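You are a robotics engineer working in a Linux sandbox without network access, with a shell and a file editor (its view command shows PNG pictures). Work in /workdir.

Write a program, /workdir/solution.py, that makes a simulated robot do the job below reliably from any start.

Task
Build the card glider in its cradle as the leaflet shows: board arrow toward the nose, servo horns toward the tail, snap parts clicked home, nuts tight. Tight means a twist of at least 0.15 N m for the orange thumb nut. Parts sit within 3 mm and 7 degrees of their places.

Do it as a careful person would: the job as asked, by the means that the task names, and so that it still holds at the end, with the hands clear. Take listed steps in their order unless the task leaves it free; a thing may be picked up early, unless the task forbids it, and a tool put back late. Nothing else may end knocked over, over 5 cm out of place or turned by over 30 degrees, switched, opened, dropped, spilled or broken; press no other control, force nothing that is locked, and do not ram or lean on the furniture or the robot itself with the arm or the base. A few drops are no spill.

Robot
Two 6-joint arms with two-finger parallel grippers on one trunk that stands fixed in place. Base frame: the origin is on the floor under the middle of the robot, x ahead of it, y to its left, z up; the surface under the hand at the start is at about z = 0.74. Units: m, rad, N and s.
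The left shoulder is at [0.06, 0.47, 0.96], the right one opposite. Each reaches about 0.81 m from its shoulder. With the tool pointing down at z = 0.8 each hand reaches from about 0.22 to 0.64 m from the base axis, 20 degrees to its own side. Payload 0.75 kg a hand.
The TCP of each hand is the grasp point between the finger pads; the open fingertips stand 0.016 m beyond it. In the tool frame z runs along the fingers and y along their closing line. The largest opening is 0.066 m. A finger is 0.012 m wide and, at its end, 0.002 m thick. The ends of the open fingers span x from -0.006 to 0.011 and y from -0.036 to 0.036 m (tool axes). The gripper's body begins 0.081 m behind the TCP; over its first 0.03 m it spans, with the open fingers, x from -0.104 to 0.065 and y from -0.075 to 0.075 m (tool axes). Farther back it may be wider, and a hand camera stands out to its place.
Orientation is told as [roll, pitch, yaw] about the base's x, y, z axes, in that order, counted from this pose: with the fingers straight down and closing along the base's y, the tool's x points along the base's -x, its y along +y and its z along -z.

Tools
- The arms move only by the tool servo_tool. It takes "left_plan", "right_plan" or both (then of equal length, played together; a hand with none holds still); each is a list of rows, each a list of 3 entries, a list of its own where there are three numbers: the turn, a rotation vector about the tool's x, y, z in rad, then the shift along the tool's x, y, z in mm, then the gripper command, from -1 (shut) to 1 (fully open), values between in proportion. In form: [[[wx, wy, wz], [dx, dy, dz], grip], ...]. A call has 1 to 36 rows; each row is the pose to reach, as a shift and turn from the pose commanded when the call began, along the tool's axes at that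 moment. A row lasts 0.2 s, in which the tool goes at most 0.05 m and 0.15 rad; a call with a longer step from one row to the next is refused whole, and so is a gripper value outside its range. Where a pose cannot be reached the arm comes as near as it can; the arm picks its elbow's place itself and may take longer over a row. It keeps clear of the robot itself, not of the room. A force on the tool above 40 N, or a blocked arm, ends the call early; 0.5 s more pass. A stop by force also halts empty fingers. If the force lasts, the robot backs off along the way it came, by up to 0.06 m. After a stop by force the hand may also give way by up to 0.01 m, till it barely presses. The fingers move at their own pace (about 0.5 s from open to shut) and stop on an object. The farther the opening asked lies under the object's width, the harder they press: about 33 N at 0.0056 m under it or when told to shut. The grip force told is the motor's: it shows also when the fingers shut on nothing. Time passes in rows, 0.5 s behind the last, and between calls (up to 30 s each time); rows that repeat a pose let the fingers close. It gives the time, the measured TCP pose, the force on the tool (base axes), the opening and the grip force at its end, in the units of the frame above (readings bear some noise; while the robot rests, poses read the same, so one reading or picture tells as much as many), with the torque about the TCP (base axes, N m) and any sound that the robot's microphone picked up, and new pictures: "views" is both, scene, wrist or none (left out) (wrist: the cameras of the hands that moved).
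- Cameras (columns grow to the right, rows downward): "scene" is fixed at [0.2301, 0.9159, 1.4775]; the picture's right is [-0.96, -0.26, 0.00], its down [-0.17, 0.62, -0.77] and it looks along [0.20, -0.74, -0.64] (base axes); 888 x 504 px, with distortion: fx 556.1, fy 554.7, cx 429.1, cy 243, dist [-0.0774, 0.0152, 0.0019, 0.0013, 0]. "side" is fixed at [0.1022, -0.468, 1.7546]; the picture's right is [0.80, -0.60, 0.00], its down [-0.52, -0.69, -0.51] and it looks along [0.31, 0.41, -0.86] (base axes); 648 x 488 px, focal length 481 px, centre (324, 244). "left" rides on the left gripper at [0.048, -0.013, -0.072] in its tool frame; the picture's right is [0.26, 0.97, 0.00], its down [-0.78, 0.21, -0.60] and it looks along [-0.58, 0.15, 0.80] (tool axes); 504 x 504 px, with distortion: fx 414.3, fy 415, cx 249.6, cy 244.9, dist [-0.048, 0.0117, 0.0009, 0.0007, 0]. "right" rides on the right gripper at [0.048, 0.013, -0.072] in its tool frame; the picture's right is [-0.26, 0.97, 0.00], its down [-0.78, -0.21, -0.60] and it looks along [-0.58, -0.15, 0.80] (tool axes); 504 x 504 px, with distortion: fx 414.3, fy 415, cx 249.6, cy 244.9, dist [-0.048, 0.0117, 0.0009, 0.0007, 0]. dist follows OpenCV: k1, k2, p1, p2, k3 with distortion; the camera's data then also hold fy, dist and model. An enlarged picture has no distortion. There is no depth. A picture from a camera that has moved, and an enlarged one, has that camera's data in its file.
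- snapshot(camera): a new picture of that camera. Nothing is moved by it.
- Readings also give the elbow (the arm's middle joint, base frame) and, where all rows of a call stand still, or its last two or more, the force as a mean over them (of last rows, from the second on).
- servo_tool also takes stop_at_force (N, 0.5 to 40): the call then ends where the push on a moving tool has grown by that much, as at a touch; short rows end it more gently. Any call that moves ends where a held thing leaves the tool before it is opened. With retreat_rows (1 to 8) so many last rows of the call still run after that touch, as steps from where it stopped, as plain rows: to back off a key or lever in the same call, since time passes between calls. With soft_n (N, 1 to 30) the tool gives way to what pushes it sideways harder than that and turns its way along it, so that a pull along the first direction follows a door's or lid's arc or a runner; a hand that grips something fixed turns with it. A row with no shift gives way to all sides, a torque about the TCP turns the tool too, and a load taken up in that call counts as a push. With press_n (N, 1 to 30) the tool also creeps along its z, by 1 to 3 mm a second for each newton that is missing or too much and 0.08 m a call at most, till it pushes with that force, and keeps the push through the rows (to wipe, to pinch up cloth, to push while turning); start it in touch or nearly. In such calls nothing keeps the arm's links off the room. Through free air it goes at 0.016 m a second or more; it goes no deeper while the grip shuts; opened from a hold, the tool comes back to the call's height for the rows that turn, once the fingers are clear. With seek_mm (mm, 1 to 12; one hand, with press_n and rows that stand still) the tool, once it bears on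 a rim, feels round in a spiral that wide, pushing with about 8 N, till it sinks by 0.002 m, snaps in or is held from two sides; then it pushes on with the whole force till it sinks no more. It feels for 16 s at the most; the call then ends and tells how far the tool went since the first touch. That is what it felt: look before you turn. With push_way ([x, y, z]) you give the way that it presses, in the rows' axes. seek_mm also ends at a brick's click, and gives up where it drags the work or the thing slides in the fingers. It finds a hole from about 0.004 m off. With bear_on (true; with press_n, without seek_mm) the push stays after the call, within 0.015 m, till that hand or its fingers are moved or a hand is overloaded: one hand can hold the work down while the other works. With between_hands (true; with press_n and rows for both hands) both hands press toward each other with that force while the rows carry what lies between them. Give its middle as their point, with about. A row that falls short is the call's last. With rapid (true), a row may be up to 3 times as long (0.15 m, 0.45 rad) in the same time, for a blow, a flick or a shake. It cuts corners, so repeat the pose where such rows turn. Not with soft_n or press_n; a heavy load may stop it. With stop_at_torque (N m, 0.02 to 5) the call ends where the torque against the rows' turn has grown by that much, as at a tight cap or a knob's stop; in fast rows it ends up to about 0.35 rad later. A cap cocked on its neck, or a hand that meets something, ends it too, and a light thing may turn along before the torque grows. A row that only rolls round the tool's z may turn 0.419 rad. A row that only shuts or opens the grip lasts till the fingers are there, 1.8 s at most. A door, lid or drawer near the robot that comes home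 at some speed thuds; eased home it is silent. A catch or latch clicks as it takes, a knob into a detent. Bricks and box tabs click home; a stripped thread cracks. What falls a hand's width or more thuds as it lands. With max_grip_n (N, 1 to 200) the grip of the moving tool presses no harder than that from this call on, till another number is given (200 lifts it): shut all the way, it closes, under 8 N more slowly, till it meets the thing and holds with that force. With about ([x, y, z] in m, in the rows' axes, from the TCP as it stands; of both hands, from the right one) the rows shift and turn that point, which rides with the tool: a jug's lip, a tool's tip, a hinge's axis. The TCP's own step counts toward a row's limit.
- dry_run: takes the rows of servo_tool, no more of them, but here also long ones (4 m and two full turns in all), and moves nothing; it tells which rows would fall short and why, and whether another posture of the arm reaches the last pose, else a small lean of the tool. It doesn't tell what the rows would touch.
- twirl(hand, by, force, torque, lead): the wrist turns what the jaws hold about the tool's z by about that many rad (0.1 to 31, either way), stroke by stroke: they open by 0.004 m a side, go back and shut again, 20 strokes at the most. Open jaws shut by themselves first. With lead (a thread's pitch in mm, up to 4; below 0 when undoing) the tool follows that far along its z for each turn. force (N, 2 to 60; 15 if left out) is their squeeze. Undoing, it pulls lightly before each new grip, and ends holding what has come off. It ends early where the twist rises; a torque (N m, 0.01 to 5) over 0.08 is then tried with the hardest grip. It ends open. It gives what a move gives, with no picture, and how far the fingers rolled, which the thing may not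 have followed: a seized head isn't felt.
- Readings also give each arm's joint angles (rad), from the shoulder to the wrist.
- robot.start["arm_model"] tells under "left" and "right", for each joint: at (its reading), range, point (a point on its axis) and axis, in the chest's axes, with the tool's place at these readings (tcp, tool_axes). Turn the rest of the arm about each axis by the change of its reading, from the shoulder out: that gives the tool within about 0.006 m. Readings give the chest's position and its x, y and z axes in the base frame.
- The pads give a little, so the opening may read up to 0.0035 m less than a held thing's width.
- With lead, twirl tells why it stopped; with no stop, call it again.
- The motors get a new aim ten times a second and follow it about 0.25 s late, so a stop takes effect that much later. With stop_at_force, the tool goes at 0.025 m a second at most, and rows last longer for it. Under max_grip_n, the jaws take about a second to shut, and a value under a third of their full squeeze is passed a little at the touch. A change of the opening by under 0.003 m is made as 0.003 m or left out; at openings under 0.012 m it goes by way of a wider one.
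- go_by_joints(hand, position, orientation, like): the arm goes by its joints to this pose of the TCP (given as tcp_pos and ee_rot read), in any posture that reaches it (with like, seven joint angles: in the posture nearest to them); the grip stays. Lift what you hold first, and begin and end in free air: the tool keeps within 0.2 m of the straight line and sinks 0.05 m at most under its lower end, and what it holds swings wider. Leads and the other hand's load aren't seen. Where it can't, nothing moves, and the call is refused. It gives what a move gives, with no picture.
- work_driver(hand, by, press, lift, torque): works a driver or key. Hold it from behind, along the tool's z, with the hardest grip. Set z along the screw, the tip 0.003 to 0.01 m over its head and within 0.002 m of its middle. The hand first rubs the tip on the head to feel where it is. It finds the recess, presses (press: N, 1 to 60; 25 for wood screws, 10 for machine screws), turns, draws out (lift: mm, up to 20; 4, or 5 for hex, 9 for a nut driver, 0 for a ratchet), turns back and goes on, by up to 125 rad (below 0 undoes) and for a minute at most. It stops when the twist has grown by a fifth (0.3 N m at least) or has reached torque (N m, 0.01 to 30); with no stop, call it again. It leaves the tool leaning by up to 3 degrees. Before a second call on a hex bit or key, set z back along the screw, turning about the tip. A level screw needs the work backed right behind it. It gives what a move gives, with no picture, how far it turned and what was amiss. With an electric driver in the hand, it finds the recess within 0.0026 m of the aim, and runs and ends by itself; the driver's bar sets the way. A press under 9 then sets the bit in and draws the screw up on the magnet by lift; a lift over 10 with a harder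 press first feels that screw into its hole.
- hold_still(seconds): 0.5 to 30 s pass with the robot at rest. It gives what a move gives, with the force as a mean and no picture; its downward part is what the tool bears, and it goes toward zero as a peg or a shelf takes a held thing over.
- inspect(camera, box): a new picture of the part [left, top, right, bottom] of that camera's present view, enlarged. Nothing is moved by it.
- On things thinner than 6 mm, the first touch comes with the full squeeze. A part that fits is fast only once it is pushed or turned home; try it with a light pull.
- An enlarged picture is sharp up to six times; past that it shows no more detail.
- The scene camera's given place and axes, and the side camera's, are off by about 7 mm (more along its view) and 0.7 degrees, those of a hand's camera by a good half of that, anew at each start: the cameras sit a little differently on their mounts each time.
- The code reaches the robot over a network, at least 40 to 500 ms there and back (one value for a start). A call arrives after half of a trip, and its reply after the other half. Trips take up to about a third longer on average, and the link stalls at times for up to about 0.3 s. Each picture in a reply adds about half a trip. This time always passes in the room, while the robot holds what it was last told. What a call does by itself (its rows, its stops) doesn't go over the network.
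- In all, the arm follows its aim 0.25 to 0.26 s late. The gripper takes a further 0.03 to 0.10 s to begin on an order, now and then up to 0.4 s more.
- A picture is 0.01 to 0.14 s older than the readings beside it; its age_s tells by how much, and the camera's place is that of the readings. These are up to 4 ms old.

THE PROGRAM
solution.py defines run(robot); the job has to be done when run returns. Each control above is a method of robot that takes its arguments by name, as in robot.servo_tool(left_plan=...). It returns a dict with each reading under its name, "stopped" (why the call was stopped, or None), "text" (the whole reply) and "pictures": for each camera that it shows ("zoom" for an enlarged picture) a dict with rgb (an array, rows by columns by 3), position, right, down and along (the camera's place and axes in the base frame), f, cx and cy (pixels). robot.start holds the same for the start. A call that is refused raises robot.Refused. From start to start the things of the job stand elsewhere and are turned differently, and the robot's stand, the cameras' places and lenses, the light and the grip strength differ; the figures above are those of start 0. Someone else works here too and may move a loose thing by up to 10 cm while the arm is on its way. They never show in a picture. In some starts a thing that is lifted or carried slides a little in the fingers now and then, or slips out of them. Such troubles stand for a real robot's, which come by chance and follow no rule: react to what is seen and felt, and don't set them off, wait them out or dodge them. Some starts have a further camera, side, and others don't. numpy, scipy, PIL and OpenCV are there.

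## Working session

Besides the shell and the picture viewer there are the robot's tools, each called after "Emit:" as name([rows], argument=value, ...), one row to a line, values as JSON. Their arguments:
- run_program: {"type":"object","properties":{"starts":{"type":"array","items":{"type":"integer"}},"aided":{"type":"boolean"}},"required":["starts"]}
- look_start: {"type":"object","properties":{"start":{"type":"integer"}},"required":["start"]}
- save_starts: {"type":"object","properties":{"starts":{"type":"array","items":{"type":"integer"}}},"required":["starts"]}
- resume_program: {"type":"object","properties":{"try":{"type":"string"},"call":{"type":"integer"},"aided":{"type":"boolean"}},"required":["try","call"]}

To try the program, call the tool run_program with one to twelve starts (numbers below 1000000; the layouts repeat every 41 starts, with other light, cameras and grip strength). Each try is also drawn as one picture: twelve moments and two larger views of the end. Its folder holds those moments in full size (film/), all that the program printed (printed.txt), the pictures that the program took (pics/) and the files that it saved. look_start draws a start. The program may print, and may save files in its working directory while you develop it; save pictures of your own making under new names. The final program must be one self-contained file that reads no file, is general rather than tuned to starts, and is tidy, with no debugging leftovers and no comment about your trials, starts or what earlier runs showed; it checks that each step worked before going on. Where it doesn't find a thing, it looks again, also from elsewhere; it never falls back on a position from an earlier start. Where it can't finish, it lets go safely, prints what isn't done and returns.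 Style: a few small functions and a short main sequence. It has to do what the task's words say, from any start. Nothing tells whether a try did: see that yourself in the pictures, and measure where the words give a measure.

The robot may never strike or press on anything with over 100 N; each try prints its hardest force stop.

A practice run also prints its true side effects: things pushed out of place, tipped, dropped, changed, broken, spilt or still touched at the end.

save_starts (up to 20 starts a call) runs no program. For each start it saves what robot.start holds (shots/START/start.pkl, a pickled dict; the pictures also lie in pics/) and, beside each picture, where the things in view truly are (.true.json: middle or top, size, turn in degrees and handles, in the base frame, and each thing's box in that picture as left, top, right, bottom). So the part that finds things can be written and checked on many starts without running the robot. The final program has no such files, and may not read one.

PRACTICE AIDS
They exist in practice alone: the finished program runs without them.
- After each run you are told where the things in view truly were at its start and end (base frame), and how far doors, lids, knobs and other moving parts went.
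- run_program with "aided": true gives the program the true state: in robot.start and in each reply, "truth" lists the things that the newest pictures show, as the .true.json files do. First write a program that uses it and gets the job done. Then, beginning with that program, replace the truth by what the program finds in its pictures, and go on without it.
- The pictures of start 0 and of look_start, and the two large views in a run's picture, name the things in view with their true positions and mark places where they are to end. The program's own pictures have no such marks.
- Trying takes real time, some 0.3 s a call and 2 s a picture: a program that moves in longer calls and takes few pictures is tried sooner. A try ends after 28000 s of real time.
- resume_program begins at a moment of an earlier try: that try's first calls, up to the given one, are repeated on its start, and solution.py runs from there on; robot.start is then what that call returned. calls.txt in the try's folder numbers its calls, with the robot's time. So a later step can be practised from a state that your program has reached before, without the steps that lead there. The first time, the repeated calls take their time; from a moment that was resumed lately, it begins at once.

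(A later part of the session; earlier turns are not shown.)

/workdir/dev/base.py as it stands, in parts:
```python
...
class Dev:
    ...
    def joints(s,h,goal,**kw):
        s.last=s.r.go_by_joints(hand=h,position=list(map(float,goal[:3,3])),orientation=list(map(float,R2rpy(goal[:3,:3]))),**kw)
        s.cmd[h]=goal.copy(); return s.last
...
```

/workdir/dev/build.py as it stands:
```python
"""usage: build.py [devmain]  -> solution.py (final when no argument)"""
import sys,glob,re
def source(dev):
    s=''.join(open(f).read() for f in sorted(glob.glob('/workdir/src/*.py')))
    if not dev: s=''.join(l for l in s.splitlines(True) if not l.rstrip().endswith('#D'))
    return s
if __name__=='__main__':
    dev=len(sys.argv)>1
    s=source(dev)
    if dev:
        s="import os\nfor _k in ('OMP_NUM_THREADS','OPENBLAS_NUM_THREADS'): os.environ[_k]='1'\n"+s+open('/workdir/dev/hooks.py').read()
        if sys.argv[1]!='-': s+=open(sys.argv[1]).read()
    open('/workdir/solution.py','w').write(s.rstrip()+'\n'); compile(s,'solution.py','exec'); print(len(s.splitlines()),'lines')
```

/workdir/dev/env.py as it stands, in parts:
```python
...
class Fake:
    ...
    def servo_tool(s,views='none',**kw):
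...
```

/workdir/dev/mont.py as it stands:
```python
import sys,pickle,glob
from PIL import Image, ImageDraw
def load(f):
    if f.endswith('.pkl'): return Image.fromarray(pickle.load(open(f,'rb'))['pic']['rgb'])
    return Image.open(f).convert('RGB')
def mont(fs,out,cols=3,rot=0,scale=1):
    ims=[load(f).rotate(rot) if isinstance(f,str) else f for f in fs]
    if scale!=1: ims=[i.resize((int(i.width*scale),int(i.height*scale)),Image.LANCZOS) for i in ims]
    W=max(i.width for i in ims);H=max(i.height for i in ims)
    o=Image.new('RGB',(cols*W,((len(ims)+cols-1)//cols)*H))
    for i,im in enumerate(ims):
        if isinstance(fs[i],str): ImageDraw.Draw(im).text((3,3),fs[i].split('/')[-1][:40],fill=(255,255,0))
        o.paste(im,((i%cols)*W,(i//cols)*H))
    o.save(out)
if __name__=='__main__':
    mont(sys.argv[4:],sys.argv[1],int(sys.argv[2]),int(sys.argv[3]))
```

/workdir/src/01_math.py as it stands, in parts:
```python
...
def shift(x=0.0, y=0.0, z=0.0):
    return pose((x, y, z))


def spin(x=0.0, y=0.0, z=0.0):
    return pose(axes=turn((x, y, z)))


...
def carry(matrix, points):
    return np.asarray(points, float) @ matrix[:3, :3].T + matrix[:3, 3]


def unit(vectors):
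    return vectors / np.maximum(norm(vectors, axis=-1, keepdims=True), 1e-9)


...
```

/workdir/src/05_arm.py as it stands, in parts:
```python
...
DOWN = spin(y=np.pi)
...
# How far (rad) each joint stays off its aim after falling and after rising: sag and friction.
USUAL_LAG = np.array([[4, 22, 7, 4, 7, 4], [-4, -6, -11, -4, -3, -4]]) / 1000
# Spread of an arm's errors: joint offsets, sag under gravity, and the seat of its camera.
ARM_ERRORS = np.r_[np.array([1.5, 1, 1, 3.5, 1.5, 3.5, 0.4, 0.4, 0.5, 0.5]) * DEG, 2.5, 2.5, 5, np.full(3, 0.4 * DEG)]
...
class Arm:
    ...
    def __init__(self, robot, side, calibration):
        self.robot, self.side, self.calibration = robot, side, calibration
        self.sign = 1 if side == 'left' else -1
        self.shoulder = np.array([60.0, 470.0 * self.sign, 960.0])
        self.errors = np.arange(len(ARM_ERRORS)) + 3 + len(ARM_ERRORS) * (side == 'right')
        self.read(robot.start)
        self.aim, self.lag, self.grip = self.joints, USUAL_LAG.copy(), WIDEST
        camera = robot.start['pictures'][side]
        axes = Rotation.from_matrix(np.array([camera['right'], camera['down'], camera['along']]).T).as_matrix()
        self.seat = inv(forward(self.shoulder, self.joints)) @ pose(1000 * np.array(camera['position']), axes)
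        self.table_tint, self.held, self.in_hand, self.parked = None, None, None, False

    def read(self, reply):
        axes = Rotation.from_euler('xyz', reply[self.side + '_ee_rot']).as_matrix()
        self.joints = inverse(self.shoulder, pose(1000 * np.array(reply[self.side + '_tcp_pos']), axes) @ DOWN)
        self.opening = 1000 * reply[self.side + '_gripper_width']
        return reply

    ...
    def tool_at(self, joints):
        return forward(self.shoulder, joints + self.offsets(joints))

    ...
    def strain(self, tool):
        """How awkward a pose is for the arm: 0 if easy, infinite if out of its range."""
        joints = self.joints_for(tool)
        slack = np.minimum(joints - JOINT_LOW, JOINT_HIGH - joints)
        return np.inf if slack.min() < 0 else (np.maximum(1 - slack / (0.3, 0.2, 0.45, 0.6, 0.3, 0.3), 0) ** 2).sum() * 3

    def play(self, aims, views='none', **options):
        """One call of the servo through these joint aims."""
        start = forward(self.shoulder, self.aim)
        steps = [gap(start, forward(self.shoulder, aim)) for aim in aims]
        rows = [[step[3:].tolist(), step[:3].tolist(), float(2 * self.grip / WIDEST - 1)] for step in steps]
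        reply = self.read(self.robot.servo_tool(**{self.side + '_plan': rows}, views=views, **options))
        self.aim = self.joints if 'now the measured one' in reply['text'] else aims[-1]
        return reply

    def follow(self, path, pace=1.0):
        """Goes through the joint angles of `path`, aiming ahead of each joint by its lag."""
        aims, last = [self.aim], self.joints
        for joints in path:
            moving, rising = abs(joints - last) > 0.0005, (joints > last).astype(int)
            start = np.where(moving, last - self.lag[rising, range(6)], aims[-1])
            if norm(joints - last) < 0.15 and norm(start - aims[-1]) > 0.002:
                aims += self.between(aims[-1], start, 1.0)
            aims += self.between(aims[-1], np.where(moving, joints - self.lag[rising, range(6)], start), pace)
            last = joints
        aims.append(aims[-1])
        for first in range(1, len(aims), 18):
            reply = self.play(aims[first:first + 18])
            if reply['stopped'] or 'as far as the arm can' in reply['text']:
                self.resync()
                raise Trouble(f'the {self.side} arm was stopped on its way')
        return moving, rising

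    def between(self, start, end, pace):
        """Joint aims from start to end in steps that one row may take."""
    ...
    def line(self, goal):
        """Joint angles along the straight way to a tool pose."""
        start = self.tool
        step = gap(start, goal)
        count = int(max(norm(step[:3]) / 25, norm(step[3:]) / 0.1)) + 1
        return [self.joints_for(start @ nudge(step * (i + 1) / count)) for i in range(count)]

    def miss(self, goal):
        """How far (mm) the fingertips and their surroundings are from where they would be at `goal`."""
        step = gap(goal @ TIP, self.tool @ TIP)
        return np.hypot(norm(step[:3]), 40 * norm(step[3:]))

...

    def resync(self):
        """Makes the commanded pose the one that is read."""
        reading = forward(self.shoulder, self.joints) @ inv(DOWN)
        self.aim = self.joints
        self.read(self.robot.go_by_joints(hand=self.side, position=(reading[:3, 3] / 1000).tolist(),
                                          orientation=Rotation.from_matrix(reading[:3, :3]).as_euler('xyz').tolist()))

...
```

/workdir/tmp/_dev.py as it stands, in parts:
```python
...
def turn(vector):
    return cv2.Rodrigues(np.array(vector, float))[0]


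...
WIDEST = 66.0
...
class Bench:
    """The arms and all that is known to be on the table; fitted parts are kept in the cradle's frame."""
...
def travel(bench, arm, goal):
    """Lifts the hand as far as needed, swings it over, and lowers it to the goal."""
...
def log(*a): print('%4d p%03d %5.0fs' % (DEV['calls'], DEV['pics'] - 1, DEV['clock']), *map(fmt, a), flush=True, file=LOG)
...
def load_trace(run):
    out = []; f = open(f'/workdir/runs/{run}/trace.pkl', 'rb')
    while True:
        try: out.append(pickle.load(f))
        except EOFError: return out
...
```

```bash
cd /workdir; python - <<'E'
s=open('src/05_arm.py').read()
s=s.replace("""USUAL_LAG = np.array([[4, 22, 7, 4, 7, 4], [-4, -6, -11, -4, -3, -4]]) / 1000
""","""LAG = np.array([[3, 23, 7, 3, 8, 3], [-3, -4, -13, -3, 1, -3]]) / 1000
""")
s=s.replace("self.aim, self.lag, self.grip = self.joints, USUAL_LAG.copy(), WIDEST","self.aim, self.heading, self.grip = self.joints, np.zeros(6), WIDEST")
s=s.replace("""        reply = self.read(self.robot.servo_tool(**{self.side + '_plan': rows}, views=views, **options))
""","""        reply = self.read(self.robot.servo_tool(**{self.side + '_plan': rows}, views=views, **options))
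        for change in np.diff([self.aim, *aims], axis=0):
            self.heading = np.where(abs(change) > 1e-5, np.sign(change), self.heading)
""")
s=s.replace("self.lag[rising, range(6)]","LAG[rising, range(6)]").replace("        return moving, rising\n","")
a=s.index("    def miss(self"); b=s.index("    def resync")
s=s[:a]+'''    def slopes(self, point):
        """How a point of the tool shifts and how the tool turns with each joint, in the room's axes."""
        here = self.tool
        return np.array([apart(here, self.tool_at(self.joints + step), point) for step in np.eye(6) * 1e-5]).T * 1e5

    def trim(self, goal, point, sink=0.0):
        """Lowers the hand by the shoulder, while waist and wrist, which stick least, take out the sideways miss."""
        slopes, step = self.slopes(point), np.zeros(6)
        step[1] = -sink / slopes[2, 1]
        weights, free = np.array([1, 1, 0, 30, 30, 50]), [0, 3, 4, 5]
        rows = slopes[:, free] * weights[:, None]
        wanted = (apart(self.tool, goal, point) - slopes @ step) * weights
        step[free] = np.linalg.solve(rows.T @ rows + np.diag(np.array([TUNE['waist'], 5, 5, 5]) ** 2), rows.T @ wanted)
        step[abs(step) < (0.0003, 0, 0, 0.0007, 0.0007, 0.002)] = 0
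        step += (step * self.heading < 0) * np.sign(step) * (LAG[0] - LAG[1]) * TUNE['kick']
        return self.play(self.between(self.aim, self.aim + step, 1.0))

'''+s[b:]
s+="TUNE = {'waist': 100, 'kick': 0.6}  #D\n"
open('src/05_arm.py','w').write(s)
s=open('src/01_math.py').read()
s=s.replace('''def unit(''','''def apart(start, end, point):
    """How a point that rides along shifts from one pose to another, and the turn, in the room's axes."""
    return np.r_[carry(end, point) - carry(start, point), Rotation.from_matrix(end[:3, :3] @ start[:3, :3].T).as_rotvec()]


def unit(''')
open('src/01_math.py','w').write(s)
E
cat > dev/m_j3.py <<'E'
def run(robot):
    b = Bench(robot); rng = np.random.default_rng(int(1e4 * abs(robot.start['left_tcp_pos'][0]))); P = np.array([3.6, 0, 25])
    for arm in b.arms:
        for i in range(6):
            TUNE['waist'] = (30, 100, 300)[i % 3]
            while True:
                goal = shift(rng.uniform(400, 510), rng.uniform(-30, 150) * arm.sign, 850) @ spin(z=rng.integers(4) * np.pi / 2) @ spin(y=rng.uniform(-0.45, 0.45)) @ DOWN
                if arm.strain(goal) < 2: break
            travel(b, arm, shift(*rng.normal(size=2) * 2, 30) @ goal)
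            log('GOAL', arm.side, TUNE, np.round(arm.joints, 2).tolist()); log(apart(shift(z=30) @ goal, arm.tool, P))
            arm.follow(arm.line(shift(z=12) @ goal), 0.4)
            for k in range(13):
                e = apart(goal, arm.tool, P); log('   ', e, 'lag', np.round(1000 * (arm.joints - arm.aim)).tolist())
                arm.trim(goal, P, 1.2 if k < 12 else 0)
E
python dev/build.py dev/m_j3.py
```

```text
1286 lines
```

Emit:
run_program(starts=[3], aided=true)

```text
start 3: the program ran to its end; ended at 206 s after 187 calls; force stops 0; side effects: none; picture: runs/014_start3/film.png
truly, at the start (base frame, m): glider battery middle [0.625, -0.277, 0.751], turned 135.0 degrees; glider receiver middle [0.578, 0.198, 0.75], turned -148.0 degrees; card tailplane middle [0.351, 0.562, 0.745], turned 87.0 degrees; glider servo middle [0.34, 0.169, 0.757], turned 27.0 degrees; glider servo middle [0.341, 0.279, 0.757], turned -120.0 degrees; glider servo middle [0.58, 0.141, 0.757], turned 19.0 degrees; glider servo middle [0.366, 0.391, 0.757], turned -67.0 degrees; left card wing middle [0.563, -0.056, 0.745], turned -13.0 degrees; right card wing middle [0.423, -0.201, 0.745], turned -6.0 degrees; glider control board middle [0.549, 0.312, 0.745], turned -152.0 degrees; glider tail boom middle [0.524, 0.444, 0.754], turned 133.0 degrees; card tail fin middle [0.261, 0.382, 0.745], turned -71.0 degrees; glider nose middle [0.364, -0.393, 0.752], turned 158.0 degrees; clear glider hatch middle [0.682, 0.473, 0.751], turned -110.0 degrees; orange thumb nut middle [0.477, -0.342, 0.749], turned 85.0 degrees; orange thumb nut middle [0.547, -0.309, 0.749], turned 143.0 degrees
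truly, at the end (base frame, m): glider battery middle [0.625, -0.277, 0.751], turned 135.0 degrees; glider receiver middle [0.578, 0.198, 0.75], turned -148.0 degrees; card tailplane middle [0.351, 0.562, 0.745], turned 87.0 degrees; glider servo middle [0.34, 0.169, 0.757], turned 27.0 degrees; glider servo middle [0.341, 0.279, 0.757], turned -120.0 degrees; glider servo middle [0.58, 0.141, 0.757], turned 19.0 degrees; glider servo middle [0.366, 0.391, 0.757], turned -67.0 degrees; left card wing middle [0.563, -0.056, 0.745], turned -13.0 degrees; right card wing middle [0.423, -0.201, 0.745], turned -6.0 degrees; glider control board middle [0.549, 0.312, 0.745], turned -152.0 degrees; glider tail boom middle [0.524, 0.444, 0.754], turned 133.0 degrees; card tail fin middle [0.261, 0.382, 0.745], turned -71.0 degrees; glider nose middle [0.364, -0.393, 0.752], turned 158.0 degrees; clear glider hatch middle [0.682, 0.473, 0.751], turned -110.0 degrees; orange thumb nut middle [0.477, -0.342, 0.749], turned 85.0 degrees; orange thumb nut middle [0.547, -0.309, 0.749], turned 143.0 degrees
```

```bash
cd /workdir; cut -c17- runs/014_start3/log.txt | grep -v swing | sed 's/\.0,/,/g; s/\.0\]/]/' | cut -c1-110
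```

```text
 GOAL left {'waist': 30, 'kick': 0.6} [-0.68, 0.89, 0.81, -0.27, 1.76, -0.69]
 [4.39 0.25 1.97 | -0.52 -0.13 0.23]
     [-0.42 -0.66 11.94 | -0.47 0.16 -0.07] lag [4, -6, -8, -10, 3, 3]
     [-1.27 0.27 7.53 | 0.26 0.56 0.11] lag [4, 3, -14, -13, 10, 3]
     [0.72 0.88 5.91 | 0.47 0.04 -0.04] lag [4, 4, -16, -7, 13, -3]
     [-0.71 -0.07 4.29 | 0.36 0.38 0.01] lag [3, 4, -15, -3, 13, -3]
     [-0.61 -0.47 3.49 | 0.36 0.38 0.01] lag [-2, 5, -17, -4, 17, -6]
     [0.24 -0.43 2.66 | 0.16 0.27 -0.07] lag [-2, 2, -16, -8, 14, -5]
     [1.12 -0.72 0.61 | 0.10 0.04 -0.16] lag [-2, 3, -16, -7, 8, -2]
     [-1.05 0.42 -1.18 | 0.36 0.50 0.06] lag [-2, -1, -4, -4, -3, 1]
     [-1.05 0.41 -1.18 | 0.36 0.50 0.12] lag [-2, -3, -4, -10, 8, -7]
     [0.44 0.12 -4.14 | 0.00 0.27 -0.52] lag [-1, -0, -6, -9, 8, 3]
     [0.94 -0.08 -6.24 | 0.37 0.27 0.06] lag [3, 4, -11, -8, 7, 4]
     [-0.07 0.06 -5.97 | 0.47 0.56 0.07] lag [3, 2, -12, -5, 6, 3]
     [-0.51 0.01 -7.94 | 0.52 0.67 -0.07] lag [3, 4, -12, -5, 12, -1]
 GOAL left {'waist': 100, 'kick': 0.6} [-0.89, 0.88, 0.77, 0.01, 1.47, -0.89]
 [-1.21 -2.75 0.52 | -0.29 0.30 -0.01]
     [0.37 0.32 11.31 | -0.11 0.13 -0.00] lag [-1, -4, -11, -6, 6, 3]
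     [-0.11 0.62 8.42 | 0.11 0.30 0.06] lag [3, -0, -12, -6, 7, 2]
     [-0.03 -0.58 8.31 | -0.11 0.13 0.05] lag [2, -3, -10, -6, 5, 1]
     [-0.13 -0.68 7.81 | -0.11 0.13 0.05] lag [2, -5, -10, -8, 4, 1]
     [-1.38 3.04 2.93 | 0.86 0.48 0.13] lag [2, -2, -3, -5, 4, -2]
     [-0.86 -0.45 1.52 | 0.17 0.42 -0.11] lag [2, 2, -9, -5, 14, -3]
     [0.17 -2.07 1.71 | -0.11 0.13 -0.12] lag [1, 1, -12, -11, 12, 2]
     [0.79 1.69 0.12 | 0.74 0.30 0.13] lag [-1, 3, -15, -9, 13, 2]
     [0.44 0.35 -1.69 | 0.40 0.19 0.01] lag [2, 0, -7, -1, 9, -3]
     [0.44 0.15 -1.99 | 0.40 0.19 0.01] lag [2, -1, -8, 1, 11, -4]
     [-0.08 -0.80 -2.09 | 0.29 0.25 -0.11] lag [1, -2, -10, 1, 11, -2]
     [0.09 -0.59 -3.68 | 0.29 0.30 -0.17] lag [-2, -2, -8, -5, 3, -0]
     [0.34 0.15 -3.88 | 0.40 0.42 0.01] lag [-1, -3, -10, -6, 6, 5]
 GOAL left {'waist': 300, 'kick': 0.6} [-0.68, 0.6, 1.31, -0.17, 1.13, 0.96]
 [0.30 -2.88 -2.40 | -0.15 0.56 -0.12]
     [-1.42 -0.83 12.80 | -0.04 0.39 -0.09] lag [-3, -3, -17, -8, 17, -2]
     [-0.30 -0.15 11.40 | 0.13 0.11 0.02] lag [-3, -4, -15, -9, 15, 2]
     [-0.15 0.25 10.00 | 0.13 0.00 0.10] lag [-3, -6, -11, -9, 11, 1]
     [0.15 -0.05 6.50 | 0.13 0.00 0.10] lag [-3, -2, -9, -6, 5, -4]
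     [-0.75 1.00 4.00 | 0.25 0.00 0.10] lag [-3, -5, -0, -5, -2, -5]
     [-0.45 1.00 3.30 | 0.25 0.00 0.10] lag [-3, -5, -1, -2, 3, -8]
     [-1.18 0.05 1.50 | 0.13 0.28 -0.46] lag [-3, -2, -4, -5, 11, 0]
     [1.70 -0.13 1.41 | -0.27 -0.11 -0.16] lag [1, -3, -4, -14, 6, 13]
     [1.71 0.12 0.90 | -0.15 -0.11 0.24] lag [0, -5, -3, -4, -4, 4]
     [-2.29 1.80 -2.00 | 0.24 1.02 0.20] lag [1, -3, -2, -6, 5, -3]
     [0.22 -1.35 -2.29 | -0.55 0.28 -0.12] lag [1, -4, -1, -11, 5, 2]
     [0.65 -0.75 -2.49 | -0.32 0.23 -0.23] lag [1, -5, -3, -16, 0, 9]
     [0.73 1.65 -3.91 | 0.36 0.28 0.28] lag [0, -6, -3, -6, 2, -1]
 GOAL left {'waist': 30, 'kick': 0.6} [-0.92, 0.77, 1.01, 0.27, 1.17, 2.14]
 [2.06 -2.66 2.59 | -0.38 0.03 -0.04]
     [-1.90 -0.46 12.16 | -0.38 0.21 -0.03] lag [2, -11, -2, -10, 0, 3]
     [-0.15 1.43 9.84 | 0.27 -0.19 0.11] lag [-2, -6, -4, -3, 7, -1]
     [-0.46 1.03 6.28 | 0.27 0.09 0.11] lag [-2, -1, -6, 1, 12, -6]
     [-0.48 -1.42 5.57 | -0.11 0.15 -0.36] lag [-3, -1, -9, -4, 11, 2]
     [0.71 -0.79 5.72 | -0.22 -0.08 0.02] lag [-2, -4, -7, -8, 1, 5]
     [0.75 -0.09 5.44 | 0.00 -0.19 0.09] lag [1, -5, -6, -3, -1, 2]
     [-0.90 1.34 1.62 | 0.49 0.44 0.25] lag [2, -0, -9, -1, 7, -3]
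     [0.12 -0.57 1.57 | 0.16 0.15 -0.15] lag [1, -1, -10, -6, 10, 1]
     [-0.69 0.81 -1.28 | 0.55 0.43 -0.03] lag [2, 1, -9, -7, 9, 7]
     [0.27 0.40 -1.55 | 0.49 0.26 0.07] lag [2, 1, -12, -5, 18, 8]
     [0.42 -1.51 -1.43 | 0.00 0.15 -0.03] lag [1, -1, -11, -3, 11, 7]
     [0.86 -0.92 -1.81 | 0.22 0.03 -0.02] lag [1, -2, -12, -5, 3, 6]
     [-0.27 -0.02 -3.57 | 0.27 0.38 0.41] lag [2, -2, -10, -2, 2, 1]
 GOAL left {'waist': 100, 'kick': 0.6} [-0.83, 0.62, 1.26, 0.07, 1.35, -2.42]
 [0.46 -0.24 -1.90 | -0.08 0.63 0.09]
     [-0.29 -1.34 12.00 | -0.08 0.28 0.10] lag [3, 1, -21, -8, 14, 3]
     [-1.64 1.38 8.70 | 0.44 0.40 0.06] lag [2, -1, -10, -8, 4, 2]
     [0.49 -0.62 7.70 | -0.02 -0.11 -0.12] lag [2, -2, -10, -7, 5, 3]
     [-1.64 1.56 4.90 | 0.61 0.40 -0.05] lag [2, 0, -8, -7, 6, 2]
     [-0.06 -0.17 4.80 | 0.10 -0.00 -0.10] lag [-2, -3, -6, -8, 10, 2]
     [0.39 -0.59 4.30 | 0.04 -0.11 -0.12] lag [-2, -4, -7, -7, 9, 2]
     [0.91 -0.34 3.10 | -0.08 -0.17 -0.01] lag [-1, -6, -4, -7, -3, 1]
     [-1.14 2.03 0.90 | 0.55 0.40 -0.05] lag [-1, -5, -2, -2, 4, 2]
     [-1.39 0.03 -0.90 | 0.10 0.51 0.07] lag [-1, -4, -2, -7, 12, 2]
     [1.09 0.28 -2.00 | 0.21 -0.11 -0.00] lag [-1, -4, -2, -6, 10, -1]
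     [0.49 -0.27 -3.30 | 0.10 0.11 0.08] lag [-1, -4, -3, -2, 9, -0]
     [0.46 -0.47 -4.00 | 0.10 0.17 0.09] lag [-1, -5, -4, -3, 3, -0]
     [-0.23 0.03 -4.90 | 0.32 0.40 0.17] lag [-1, -4, -5, -3, 7, -1]
 GOAL left {'waist': 300, 'kick': 0.6} [-0.75, 0.61, 1.33, -0.34, 0.96, -2.16]
 [3.37 0.25 -2.49 | -0.06 0.48 0.34]
     [-1.07 0.37 12.26 | -0.28 0.11 -0.03] lag [4, -8, -4, -5, 3, 4]
     [-0.39 0.85 11.11 | -0.06 -0.11 -0.06] lag [4, -9, -5, -4, 7, 2]
     [-0.26 -0.25 10.28 | -0.34 -0.11 0.11] lag [3, -9, -3, -2, 5, 3]
     [-0.93 -0.29 8.14 | -0.17 0.11 0.14] lag [2, -7, -4, -7, 8, 1]
     [-0.43 1.26 5.75 | 0.23 0.11 0.14] lag [3, -6, -4, -5, 12, -1]
     [0.07 -0.93 5.56 | -0.29 -0.16 -0.33] lag [3, -5, -6, -5, 11, 7]
     [1.12 -0.39 5.04 | -0.17 -0.27 0.18] lag [3, -7, -4, -8, 1, 9]
     [0.71 -0.25 4.31 | -0.06 -0.21 0.21] lag [2, -8, -4, -1, -3, 0]
     [-1.13 1.21 1.92 | 0.35 0.27 -0.04] lag [3, -7, -3, 0, 4, -1]
     [-1.13 0.16 -0.25 | 0.23 0.37 0.15] lag [2, -4, -4, 0, 12, -6]
     [0.94 -1.15 -0.19 | -0.06 -0.27 -0.17] lag [2, -5, -6, -5, 8, -1]
     [-0.57 0.41 -1.58 | 0.35 0.11 -0.03] lag [2, -7, -3, -4, 4, 2]
     [-0.36 0.31 -3.28 | 0.34 0.27 0.31] lag [2, -5, -3, -1, 10, -2]
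 GOAL right {'waist': 30, 'kick': 0.6} [0.84, 0.5, 1.5, -0.33, 0.91, -2.14]
 [3.44 3.95 1.07 | 0.48 -0.33 0.39]
     [-1.76 0.83 11.46 | -0.00 0.18 0.21] lag [-0, -5, -11, 6, 8, -6]
     [0.89 -0.16 10.55 | -0.00 -0.22 -0.21] lag [3, -3, -12, 2, 7, 0]
     [-0.71 -0.30 8.04 | 0.11 0.29 0.36] lag [1, -5, -6, 6, 1, -7]
     [0.28 -0.88 7.09 | 0.00 0.07 -0.32] lag [-4, -3, -8, 9, 5, -6]
     [-0.21 0.08 6.15 | -0.11 -0.22 0.17] lag [-2, -5, -4, 2, 1, 1]
     [-0.72 -0.02 4.99 | -0.11 0.07 0.17] lag [3, -5, -5, 1, 5, -3]
     [0.43 -0.96 4.01 | -0.16 -0.05 -0.38] lag [2, -4, -7, 1, 9, 1]
     [0.15 0.99 3.52 | 0.22 -0.11 0.10] lag [-1, -7, -4, -3, 3, 4]
     [-0.76 -0.17 2.06 | -0.00 0.18 0.21] lag [2, -8, -2, 5, -2, -1]
     [-0.10 -1.31 1.30 | -0.05 0.01 -0.34] lag [2, -9, -0, 3, 5, 2]
     [-0.35 0.03 -0.18 | -0.27 -0.11 0.22] lag [0, -7, -2, -1, 8, 5]
     [-0.25 1.70 -1.58 | 0.11 -0.11 0.36] lag [6, -7, -1, -4, 3, 3]
     [-0.16 -0.12 -3.24 | -0.11 0.18 0.17] lag [5, -6, -1, 3, -2, -6]
 GOAL right {'waist': 100, 'kick': 0.6} [0.83, 0.7, 1.1, -0.05, 1.39, 2.41]
 [0.42 0.12 0.90 | 0.02 0.11 -0.02]
     [-0.88 0.42 10.90 | 0.02 0.11 -0.02] lag [-2, -3, -11, 5, 6, -2]
     [-0.68 0.37 8.60 | -0.09 0.11 -0.02] lag [2, -1, -11, 7, 6, -1]
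     [-0.33 -0.45 7.40 | -0.15 0.00 -0.01] lag [2, -4, -6, 7, 3, -1]
     [-0.08 -0.13 6.90 | -0.09 -0.11 -0.00] lag [2, -6, -5, 2, 3, -0]
     [-0.13 -0.18 5.19 | -0.21 0.00 -0.01] lag [3, -4, -7, 1, 6, -0]
     [0.02 -0.03 4.80 | -0.09 -0.11 -0.00] lag [3, -7, -3, -0, 3, -0]
     [0.86 0.52 4.20 | 0.02 -0.23 0.12] lag [3, -8, -5, -1, 1, -2]
     [-0.76 -0.80 1.49 | -0.49 0.29 -0.09] lag [3, -3, -7, -2, 2, 1]
     [0.57 -0.08 0.39 | -0.21 0.00 -0.13] lag [2, -5, -5, -3, 3, 1]
     [-0.11 0.47 -0.10 | -0.09 0.17 -0.08] lag [3, -6, -5, -1, 3, 6]
     [-0.36 -0.55 -3.41 | -0.38 0.51 -0.05] lag [1, -1, -6, 5, 5, 4]
     [0.39 -1.45 -4.12 | -0.61 0.40 0.19] lag [-3, -2, -7, 0, 9, 1]
     [-0.31 1.62 -4.50 | 0.02 0.40 0.07] lag [-2, -4, -6, -0, 6, -4]
 GOAL right {'waist': 300, 'kick': 0.6} [0.61, 0.42, 1.67, 0.45, 0.86, -1.23]
 [1.45 -0.31 0.51 | 0.05 -0.10 0.08]
     [-1.89 0.78 12.63 | 0.28 0.00 0.01] lag [-1, -9, -5, 4, 3, -1]
     [-2.14 -1.36 8.34 | -0.52 0.10 0.06] lag [0, -4, -5, 1, 11, 1]
     [-0.66 0.34 8.39 | -0.06 -0.37 0.25] lag [0, -5, -5, 0, 13, -2]
     [1.09 0.29 6.38 | -0.18 -0.63 -0.09] lag [0, -3, -6, 2, 7, -5]
     [0.07 0.74 6.39 | -0.06 -0.26 -0.33] lag [1, -6, -5, 2, 2, -2]
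     [-0.74 0.17 4.07 | -0.23 -0.16 0.17] lag [0, -4, -5, 9, 4, -5]
     [0.87 0.39 3.68 | -0.18 -0.58 -0.07] lag [1, -6, -4, 9, 2, -9]
     [-0.38 -0.68 1.83 | -0.58 -0.26 0.07] lag [1, -5, -4, 3, 0, -6]
     [-0.87 -0.68 0.03 | -0.58 0.00 -0.10] lag [1, -4, -3, -2, 7, 1]
     [0.13 -0.18 -0.24 | -0.35 -0.21 -0.25] lag [0, -6, -2, -2, 6, 4]
     [0.11 0.94 -0.01 | -0.06 -0.21 -0.02] lag [0, -7, -3, 3, 7, 1]
     [1.23 1.04 -1.31 | -0.06 -0.52 0.07] lag [0, -7, -3, 11, 0, -9]
     [-0.22 -0.38 -2.87 | -0.58 -0.21 0.21] lag [1, -7, -3, 5, -3, -8]
 GOAL right {'waist': 30, 'kick': 0.6} [0.51, 0.66, 1.25, 0.42, 1.06, 1.91]
 [1.95 -1.81 0.43 | 0.15 -0.00 -0.24]
     [-1.66 0.59 12.03 | 0.15 0.10 0.03] lag [-2, -7, -6, 1, 5, 1]
     [-0.66 -0.15 8.81 | 0.03 0.10 0.03] lag [1, -3, -8, 7, 8, -2]
     [-0.81 -0.29 6.48 | -0.08 0.26 -0.01] lag [2, -0, -8, 6, 12, -1]
     [-0.96 -0.61 5.47 | -0.14 0.37 0.04] lag [1, -1, -9, 6, 18, 0]
     [0.88 0.05 4.71 | 0.03 -0.10 -0.23] lag [-3, -2, -6, 3, 11, 2]
     [1.62 0.45 4.41 | 0.03 -0.26 -0.13] lag [-2, -2, -9, 1, 4, 4]
     [-2.77 -0.06 0.64 | -0.25 0.84 0.19] lag [-1, 2, -8, 3, 11, 4]
     [0.72 -0.07 0.39 | -0.03 -0.00 0.27] lag [1, 1, -8, 8, 14, -3]
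     [2.68 -0.29 0.08 | -0.08 -0.26 -0.41] lag [-3, -1, -8, 4, -0, -2]
     [-0.09 -0.21 0.07 | -0.14 0.37 -0.25] lag [-3, -4, -7, 0, 2, 8]
     [-0.23 -0.03 -0.95 | -0.20 0.26 0.10] lag [-3, -4, -8, -0, 8, 9]
     [-0.36 -0.01 -1.33 | -0.14 0.21 0.31] lag [1, -5, -7, 0, 9, 3]
     [-0.91 0.41 -3.32 | -0.08 0.42 0.17] lag [1, -4, -6, 3, 9, -3]
 GOAL right {'waist': 100, 'kick': 0.6} [0.65, 0.61, 1.34, 0.39, 0.98, 2.03]
 [-5.65 2.04 -0.88 | -0.34 0.10 0.15]
     [-0.59 -0.75 11.19 | -0.05 0.16 -0.23] lag [3, -5, -8, -2, 6, 6]
     [-0.23 0.28 11.07 | 0.29 -0.10 -0.06] lag [3, -7, -6, 1, 4, 4]
     [0.32 -1.06 9.64 | 0.18 -0.00 -0.01] lag [-0, -7, -6, 7, 7, 1]
     [-0.68 0.24 9.34 | 0.18 -0.00 -0.01] lag [-1, -9, -5, -1, 8, 4]
     [-1.14 -0.00 6.21 | 0.06 0.16 0.00] lag [-1, -6, -4, 6, 8, 2]
     [0.32 0.02 5.63 | 0.12 -0.21 -0.10] lag [-2, -8, -2, 7, 6, 1]
     [0.09 -0.47 3.37 | -0.11 -0.10 -0.11] lag [-1, -6, -2, -1, 5, 3]
     [-0.28 0.75 2.99 | -0.05 -0.21 -0.10] lag [1, -7, -2, -4, 3, 8]
     [0.83 -0.43 2.50 | 0.01 -0.37 0.11] lag [3, -9, -1, 3, 1, -1]
     [-2.08 -1.58 -2.29 | -0.40 0.58 0.35] lag [2, -2, -2, -2, 7, -3]
     [2.17 0.29 -2.59 | 0.06 -0.11 -0.46] lag [2, -1, -5, -5, 6, 4]
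     [0.11 0.80 -2.58 | 0.06 0.31 -0.05] lag [-2, -2, -7, -3, 3, 6]
     [-0.97 0.59 -2.79 | 0.06 0.26 0.39] lag [-1, -5, -4, 7, 3, -3]
 GOAL right {'waist': 300, 'kick': 0.6} [0.98, 0.56, 1.41, -0.38, 0.99, 1.16]
 [-2.08 1.68 -1.22 | -0.53 0.22 0.19]
     [-0.88 -0.38 12.50 | 0.11 -0.00 -0.13] lag [4, -8, -8, 3, 6, 1]
     [-0.78 -1.33 11.40 | -0.00 -0.00 -0.17] lag [3, -10, -5, 5, 9, 3]
     [0.87 -0.15 10.14 | 0.11 -0.35 0.16] lag [3, -8, -6, 1, 8, 2]
     [-0.01 -0.64 8.22 | 0.11 -0.18 0.27] lag [2, -9, -1, -5, 3, 1]
     [-0.73 -1.01 4.89 | 0.00 0.11 -0.00] lag [2, -6, -1, -3, 6, -1]
     [-0.43 -1.31 4.09 | -0.00 0.11 -0.00] lag [2, -7, 1, 2, 11, -4]
     [0.89 2.02 3.62 | 0.74 -0.18 0.18] lag [1, -6, -1, 2, 3, -4]
     [-0.98 -2.52 0.65 | -0.37 0.46 -0.43] lag [1, -4, -3, 4, 11, -1]
     [0.30 1.29 1.10 | 0.37 0.05 0.44] lag [1, -6, -1, 4, 9, -3]
     [1.44 0.74 1.03 | 0.37 -0.29 -0.02] lag [2, -8, -1, -3, -1, -0]
     [-0.43 1.10 -0.13 | 0.48 0.34 0.08] lag [1, -9, -1, 2, -4, -2]
     [-0.43 -2.56 -2.93 | -0.48 0.34 -0.42] lag [1, -6, -1, 0, 6, 2]
     [-1.45 -1.23 -3.86 | -0.27 0.63 0.01] lag [1, -7, -1, 3, 18, -0]
```

```bash
cd /workdir; cat > tmp/t8.py <<'E'
from env import *
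tr=load_trace(sys.argv[1]); 
f=lambda v,p='%5.1f':' '.join(p%x for x in v)
rq=lambda q: np.array([-q[0],q[1],q[3],-q[4],q[5],-q[6]])
a,b=int(sys.argv[2]),int(sys.argv[3])
for p,t in zip(tr[a-1:b],tr[a:b]):
    print(t['call'],len(t['aims']),'daim',f(1000*(t['aims'][-1]-t['was'])),'| dq',f(1000*(rq(t['q'])-rq(p['q'])),'%3.0f'),'| lagq',f(1000*(rq(t['q'])-t['aims'][-1])),'| Fr %5.1f'%((t['F'][0]-t['F'][1])*.707), 'Fz',t['F'][2],'dt %.1f'%(t['clock']-p['clock']))
E
timeout 100 dev/py tmp/t8.py 014_start3 4 48
```

```text
5 1 daim   0.0   2.4   0.0   3.5  -7.3   7.4 | dq   0   3  -3   7  -5   0 | lagq   4.5   5.4 -18.2  -8.4  13.7  -2.3 | Fr  -5.9 Fz 1.8 dt 0.8
6 1 daim   0.0   2.4   0.0  -9.0  -1.3   0.0 | dq  -2   4   0  -3   0  -2 | lagq   2.5   6.9 -18.2  -2.4  15.1  -4.3 | Fr -20.4 Fz 0.4 dt 1.0
7 1 daim   4.5   2.4   0.0   0.0  -3.8   2.9 | dq   0   1  -2  -2  -2   0 | lagq  -2.0   5.5 -20.2  -4.4  16.8  -7.3 | Fr -14.8 Fz 2.2 dt 0.8
8 1 daim   1.2   2.4   0.0   4.3  -2.2   3.0 | dq   2   2   0   0  -3   5 | lagq  -1.2   5.1 -20.2  -8.7  16.0  -5.3 | Fr  -8.8 Fz 2.2 dt 0.8
9 1 daim   0.0   2.4   0.0   0.7   0.0   0.0 | dq   0   0   5   2  -9   4 | lagq  -1.2   2.6 -15.2  -7.5   7.0  -1.3 | Fr   7.0 Fz 3.0 dt 0.9
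10 1 daim   0.0   2.4   0.0  -5.1   9.0  -6.3 | dq   0   2   7  -2   0  -2 | lagq  -1.2   2.2  -8.2  -4.4  -1.9   3.0 | Fr  -1.3 Fz 2.3 dt 0.9
11 1 daim   0.0   2.4   0.0   5.1 -11.0   7.2 | dq   0   0   2   0   0  -2 | lagq  -1.2  -0.2  -6.2  -9.5   9.1  -6.2 | Fr -10.3 Fz 2.4 dt 0.8
12 1 daim   0.0   2.4   0.0   1.8  -6.8   4.5 | dq   0   3  -2   2  -9  14 | lagq  -1.2   0.3  -8.2  -9.3   6.9   3.4 | Fr  -7.1 Fz 2.9 dt 0.9
13 1 daim  -4.1   2.4   0.0   0.0   0.0 -12.8 | dq   0   7  -5   0   2 -12 | lagq   2.9   4.9 -13.2  -9.3   8.9   4.2 | Fr -17.9 Fz 0.5 dt 0.8
14 1 daim  -0.5   2.4   0.0  -5.0   6.0   0.0 | dq   0   0   0  -2   3  -2 | lagq   3.4   2.5 -13.2  -6.3   6.0   2.2 | Fr  -0.4 Fz 1.9 dt 0.8
15 1 daim   0.0   2.4   0.0   0.0  -6.6   6.6 | dq   0   5  -2   2   0   4 | lagq   3.4   5.0 -15.2  -4.3  12.6  -0.4 | Fr  -9.8 Fz 1.8 dt 0.8
16 1 daim   3.9   0.0   0.0   4.4  -2.1   0.0 | dq  -2   0   0   1   0   0 | lagq  -2.5   5.0 -15.2  -7.7  14.7  -0.4 | Fr -11.9 Fz 1.1 dt 0.9
17 5 daim -195.4 -87.0 -80.4 279.7 -225.1 -211.4 | dq -194 -55 -87 278 -218 -210 | lagq  -1.1  37.1 -21.8  -9.4  21.8   1.0 | Fr   7.3 Fz -4.9 dt 1.7
18 4 daim   4.9  45.1  45.9   0.1 -44.0   0.0 | dq   6   7  54   3 -59   4 | lagq   0.0  -1.1 -13.7  -6.6   6.8   5.0 | Fr   3.5 Fz 5.0 dt 1.4
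19 1 daim  -4.3   2.1   0.0   0.0  -1.2   0.0 | dq  -2   3   0   0  -2  -2 | lagq   2.3  -0.2 -13.7  -6.6   6.1   3.0 | Fr -11.5 Fz 1.6 dt 0.8
20 1 daim  -0.6   2.1   0.0   0.0  -3.7   0.0 | dq   0   2   0   0  -3  -2 | lagq   2.9  -0.3 -13.7  -6.6   6.7   1.0 | Fr   3.4 Fz 4.5 dt 0.9
21 1 daim   0.0   2.1   0.0   2.2   0.0   0.0 | dq   0   0   2   0  -2   0 | lagq   2.9  -2.4 -11.7  -8.8   4.7   1.0 | Fr   3.5 Fz 4.1 dt 0.8
22 1 daim   0.0   2.1   0.0   2.6   4.9   0.0 | dq   0   7   4   6   9  -1 | lagq   2.9   2.5  -7.7  -5.4   8.8   0.0 | Fr -23.1 Fz -0.7 dt 0.8
23 1 daim   0.0   2.1   0.0  -7.1 -19.9   6.0 | dq  -2   3  -6  -6 -13   5 | lagq   0.9   3.4 -13.7  -4.3  15.7  -0.9 | Fr -21.6 Fz 1.3 dt 0.8
24 1 daim   0.0   2.1   0.0   7.7  -2.2  -6.1 | dq   0   2  -1   0  -6   0 | lagq   0.9   3.3 -14.7 -12.0  11.9   5.2 | Fr  -5.1 Fz 2.4 dt 0.8
25 1 daim   3.9   2.1   0.0   4.4  10.4  -2.3 | dq   2   4   0   7  10  -5 | lagq  -1.0   5.2 -14.7  -9.4  11.5   2.5 | Fr   3.0 Fz 2.4 dt 1.0
26 1 daim  -4.1   2.1   0.0  -9.8  -9.3   6.2 | dq   0   0   5  -3 -10   3 | lagq   3.1   3.0  -9.7  -2.6  10.8  -0.7 | Fr -16.0 Fz 1.5 dt 0.8
27 1 daim   0.0   2.1   0.0  -2.3  -1.4   0.0 | dq   0   0   0   0   0   0 | lagq   3.1   0.9  -9.7  -0.3  12.1  -0.7 | Fr -14.7 Fz 1.0 dt 0.8
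28 1 daim   0.0   2.1   0.0  -1.9  -0.7   0.0 | dq  -2   0   0   0  -2   0 | lagq   1.1  -1.2  -9.7   1.6  10.9  -0.7 | Fr -10.7 Fz 1.6 dt 0.9
29 1 daim   4.0   2.1   0.0   5.3   5.3   0.0 | dq   0   3   0  -2  -2   0 | lagq  -2.8  -0.3  -9.7  -5.6   3.6  -0.7 | Fr  -4.2 Fz 2.8 dt 0.8
30 1 daim   0.0   2.1   0.0   1.2   0.9  -6.6 | dq   2   0   0   0   2  -2 | lagq  -0.8  -2.4  -9.7  -6.8   4.7   3.9 | Fr  -8.6 Fz 2.3 dt 0.8
31 1 daim  -4.0   0.0   0.0   0.0   0.0   0.0 | dq   0   5  -2   0   5  -3 | lagq   3.2   2.6 -11.7  -6.8   9.7   0.9 | Fr -22.0 Fz 0.2 dt 0.9
32 13 daim 213.2 -341.8 483.3 -188.0 -271.4 1849.5 | dq 208 -314 478 -187 -269 1850 | lagq  -2.1  30.5 -17.0  -5.8  12.1   1.4 | Fr  20.2 Fz -2.5 dt 3.2
33 3 daim   0.0  41.2  38.9   1.5 -52.2  10.5 | dq   0   9  39   0 -49   7 | lagq  -2.1  -1.7 -16.9  -7.4  15.4  -2.2 | Fr   1.3 Fz 5.3 dt 1.2
34 1 daim   0.0   2.3   0.0   7.3  -4.4  -7.0 | dq   0   2   0   6  -3  -2 | lagq  -2.1  -2.0 -16.9  -8.7  16.8   2.8 | Fr   2.1 Fz 4.9 dt 0.9
35 1 daim   0.0   2.3   0.0   1.2  -2.0   0.0 | dq   0   1   1   1  -5  -2 | lagq  -2.1  -3.3 -15.9  -8.9  13.8   0.8 | Fr   1.5 Fz 4.5 dt 0.8
36 1 daim   0.0   2.3   0.0  -4.5  -2.4   6.1 | dq   0   6   4   0  -9   0 | lagq  -2.1   0.4 -11.9  -4.4   7.2  -5.3 | Fr   3.4 Fz 4.2 dt 0.9
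37 1 daim   0.0   2.3   0.0   0.0   0.0   2.2 | dq   0   0   9   0  -9   2 | lagq  -2.1  -1.9  -2.9  -4.4  -1.8  -5.5 | Fr   5.2 Fz 2.8 dt 0.8
38 1 daim   0.0   2.3   0.0  -2.4  -6.6   3.6 | dq   0   1   0   0   0   0 | lagq  -2.1  -3.2  -2.9  -2.0   4.8  -9.1 | Fr -10.4 Fz 2.8 dt 0.8
39 1 daim   0.0   2.3   0.0  -3.2  -5.5   3.8 | dq   0   6  -4  -5   2  12 | lagq  -2.1   0.5  -6.9  -3.8  12.3  -1.0 | Fr -15.2 Fz 1.0 dt 0.9
40 1 daim   0.0   2.3   0.0   6.6  -6.0 -11.9 | dq   3   0   0  -2 -11   0 | lagq   0.9  -1.8  -6.9 -12.4   7.2  11.0 | Fr  -2.0 Fz 3.2 dt 0.8
41 1 daim   0.0   2.3   0.0  -7.5   9.2   0.0 | dq   0   1   2   0  -1  -7 | lagq   0.9  -3.1  -4.9  -4.9  -3.0   4.0 | Fr   2.4 Fz 1.9 dt 0.8
42 1 daim   0.0   2.3   0.0  -5.2   4.5   9.4 | dq   0   4   2  -3  14   0 | lagq   0.9  -1.4  -2.9  -2.7   6.5  -5.4 | Fr  -9.5 Fz 2.0 dt 1.0
43 1 daim   0.0   2.3   0.0  -0.8 -18.6   6.4 | dq   0   2   0  -7 -18  14 | lagq   0.9  -1.7  -2.9  -8.9   7.1   2.1 | Fr  -3.6 Fz 2.2 dt 1.0
44 1 daim   0.0   2.3   0.0   9.2   6.9  -8.2 | dq   0   0  -2   3   0   0 | lagq   0.9  -4.0  -4.9 -15.1   0.2  10.4 | Fr  -1.3 Fz 2.4 dt 0.8
45 1 daim   0.0   2.3   0.0   1.8   2.7  -4.8 | dq   0   1   2  11   4 -14 | lagq   0.9  -5.3  -2.9  -5.9   1.5   1.1 | Fr  -7.8 Fz 2.5 dt 0.9
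46 1 daim   0.0   0.0   0.0 -12.4  -5.8  12.7 | dq   0   6   0  -7   1   9 | lagq   0.9   0.7  -2.9  -0.5   8.3  -2.6 | Fr -10.3 Fz 1.7 dt 0.8
47 14 daim -247.3 131.7 -350.0 449.8 130.2 1160.7 | dq -246 127 -348 445 124 1161 | lagq   2.2  -4.0  -0.9  -5.3   2.1  -2.3 | Fr -20.1 Fz -0.6 dt 3.6
48 4 daim  -3.0  10.7  61.9   7.2 -56.7 -25.0 | dq  -2   7  58   4 -57 -19 | lagq   3.2  -7.7  -4.8  -8.4   1.8   3.8 | Fr   1.3 Fz 5.7 dt 1.4
```

```bash
cd /workdir; cat > dev/m_j3.py <<'E'
def trim2(self, goal, point, sink, gain, tail=0, full=False, kick=0):
    slopes, step = self.slopes(point), np.zeros(6)
    if full:
        e = apart(self.tool, goal, point) * gain; e[2] = -sink; step = np.linalg.solve(slopes, e)
    else:
        step[1] = -sink / slopes[2, 1]
        weights, free = np.array([1, 1, 0, 30, 30, 50]), [0, 3, 4, 5]
        rows = slopes[:, free] * weights[:, None]
        wanted = (gain * apart(self.tool, goal, point) - slopes @ step) * weights
        step[free] = np.linalg.solve(rows.T @ rows + np.diag(np.array([100, 5, 5, 5]) ** 2), rows.T @ wanted)
    self.play([self.aim + step] * (1 + tail))
def run(robot):
    b = Bench(robot); rng = np.random.default_rng(int(1e4 * abs(robot.start['left_tcp_pos'][0]))); P = np.array([3.6, 0, 25])
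    for arm in b.arms:
        for i in range(2):
            while True:
                goal = shift(rng.uniform(400, 510), rng.uniform(-30, 150) * arm.sign, 850) @ spin(z=rng.integers(4) * np.pi / 2) @ spin(y=rng.uniform(-0.45, 0.45)) @ DOWN
                if arm.strain(goal) < 2: break
            for v in [dict(gain=0), dict(gain=0.35), dict(gain=0.65), dict(gain=0.35, full=True), dict(gain=0.5, tail=4)]:
                travel(b, arm, shift(*rng.normal(size=2) * 2, 30) @ goal)
                arm.follow(arm.line(shift(z=12) @ goal), 0.4); es = [apart(goal, arm.tool, P)]
                for k in range(12):
                    trim2(arm, goal, P, 1.2, **v); es.append(apart(goal, arm.tool, P))
                es = np.array(es); a = np.arctan2(*(goal[:3, 3] - arm.shoulder)[1::-1]); rt = es[:, :3] @ turn((0, 0, a))
                log('V', v, arm.side, np.round(arm.joints[2], 2), 'first', rt[0, :2], 'rms', np.sqrt((rt[4:, :2] ** 2).mean(0)), 'std', rt[4:, :2].std(0), 'dz', np.diff(es[:, 2]).std())
                log('      r', np.round(rt[:, 0], 1).tolist(), 't', np.round(rt[:, 1], 1).tolist())
E
python dev/build.py dev/m_j3.py
```

```text
1298 lines
```

Emit:
run_program(starts=[3,5], aided=true)

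```text
start 3: the program ran to its end; ended at 304 s after 282 calls; force stops 0; side effects: none; picture: runs/015_start3/film.png
truly, at the start (base frame, m): glider battery middle [0.625, -0.277, 0.751], turned 135.0 degrees; glider receiver middle [0.578, 0.198, 0.75], turned -148.0 degrees; card tailplane middle [0.351, 0.562, 0.745], turned 87.0 degrees; glider servo middle [0.34, 0.169, 0.757], turned 27.0 degrees; glider servo middle [0.341, 0.279, 0.757], turned -120.0 degrees; glider servo middle [0.58, 0.141, 0.757], turned 19.0 degrees; glider servo middle [0.366, 0.391, 0.757], turned -67.0 degrees; left card wing middle [0.563, -0.056, 0.745], turned -13.0 degrees; right card wing middle [0.423, -0.201, 0.745], turned -6.0 degrees; glider control board middle [0.549, 0.312, 0.745], turned -152.0 degrees; glider tail boom middle [0.524, 0.444, 0.754], turned 133.0 degrees; card tail fin middle [0.261, 0.382, 0.745], turned -71.0 degrees; glider nose middle [0.364, -0.393, 0.752], turned 158.0 degrees; clear glider hatch middle [0.682, 0.473, 0.751], turned -110.0 degrees; orange thumb nut middle [0.477, -0.342, 0.749], turned 85.0 degrees; orange thumb nut middle [0.547, -0.309, 0.749], turned 143.0 degrees
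truly, at the end (base frame, m): glider battery middle [0.625, -0.277, 0.751], turned 135.0 degrees; glider receiver middle [0.578, 0.198, 0.75], turned -148.0 degrees; card tailplane middle [0.351, 0.562, 0.745], turned 87.0 degrees; glider servo middle [0.34, 0.169, 0.757], turned 27.0 degrees; glider servo middle [0.341, 0.279, 0.757], turned -120.0 degrees; glider servo middle [0.58, 0.141, 0.757], turned 19.0 degrees; glider servo middle [0.366, 0.391, 0.757], turned -67.0 degrees; left card wing middle [0.563, -0.056, 0.745], turned -13.0 degrees; right card wing middle [0.423, -0.201, 0.745], turned -6.0 degrees; glider control board middle [0.549, 0.312, 0.745], turned -152.0 degrees; glider tail boom middle [0.524, 0.444, 0.754], turned 133.0 degrees; card tail fin middle [0.261, 0.382, 0.745], turned -71.0 degrees; glider nose middle [0.364, -0.393, 0.752], turned 158.0 degrees; clear glider hatch middle [0.682, 0.473, 0.751], turned -110.0 degrees; orange thumb nut middle [0.477, -0.342, 0.749], turned 85.0 degrees; orange thumb nut middle [0.547, -0.309, 0.749], turned 143.0 degrees

start 5: the program ran to its end; ended at 308 s after 284 calls; force stops 0; side effects: none; picture: runs/015_start5/film.png
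truly, at the start (base frame, m): glider battery middle [0.37, -0.38, 0.751], turned 178.0 degrees; glider receiver middle [0.228, -0.014, 0.75], turned -156.0 degrees; card tailplane middle [0.304, 0.482, 0.745], turned 104.0 degrees; glider servo middle [0.423, 0.289, 0.757], turned -124.0 degrees; glider servo middle [0.53, 0.039, 0.757], turned 148.0 degrees; glider servo middle [0.245, 0.376, 0.757], turned 105.0 degrees; glider servo middle [0.256, 0.297, 0.757], turned -47.0 degrees; left card wing middle [0.549, -0.192, 0.745], turned 47.0 degrees; right card wing middle [0.272, -0.12, 0.745], turned -110.0 degrees; glider control board middle [0.622, -0.055, 0.745], turned 95.0 degrees; glider tail boom middle [0.441, 0.414, 0.762], turned -93.0 degrees; card tail fin middle [0.352, 0.299, 0.746], turned 3.0 degrees; glider nose middle [0.474, -0.423, 0.752], turned -86.0 degrees; clear glider hatch middle [0.601, 0.384, 0.751], turned -141.0 degrees; orange thumb nut middle [0.28, -0.318, 0.749], turned 36.0 degrees; orange thumb nut middle [0.341, -0.228, 0.749], turned 161.0 degrees
truly, at the end (base frame, m): glider battery middle [0.37, -0.38, 0.751], turned 178.0 degrees; glider receiver middle [0.228, -0.014, 0.75], turned -156.0 degrees; card tailplane middle [0.304, 0.482, 0.745], turned 104.0 degrees; glider servo middle [0.423, 0.289, 0.757], turned -124.0 degrees; glider servo middle [0.53, 0.039, 0.757], turned 148.0 degrees; glider servo middle [0.245, 0.376, 0.757], turned 105.0 degrees; glider servo middle [0.256, 0.297, 0.757], turned -47.0 degrees; left card wing middle [0.549, -0.192, 0.745], turned 47.0 degrees; right card wing middle [0.272, -0.12, 0.745], turned -110.0 degrees; glider control board middle [0.622, -0.055, 0.745], turned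 95.0 degrees; glider tail boom middle [0.441, 0.414, 0.762], turned -93.0 degrees; card tail fin middle [0.352, 0.299, 0.746], turned 3.0 degrees; glider nose middle [0.474, -0.423, 0.752], turned -86.0 degrees; clear glider hatch middle [0.601, 0.384, 0.751], turned -141.0 degrees; orange thumb nut middle [0.28, -0.318, 0.749], turned 36.0 degrees; orange thumb nut middle [0.341, -0.228, 0.749], turned 161.0 degrees
```

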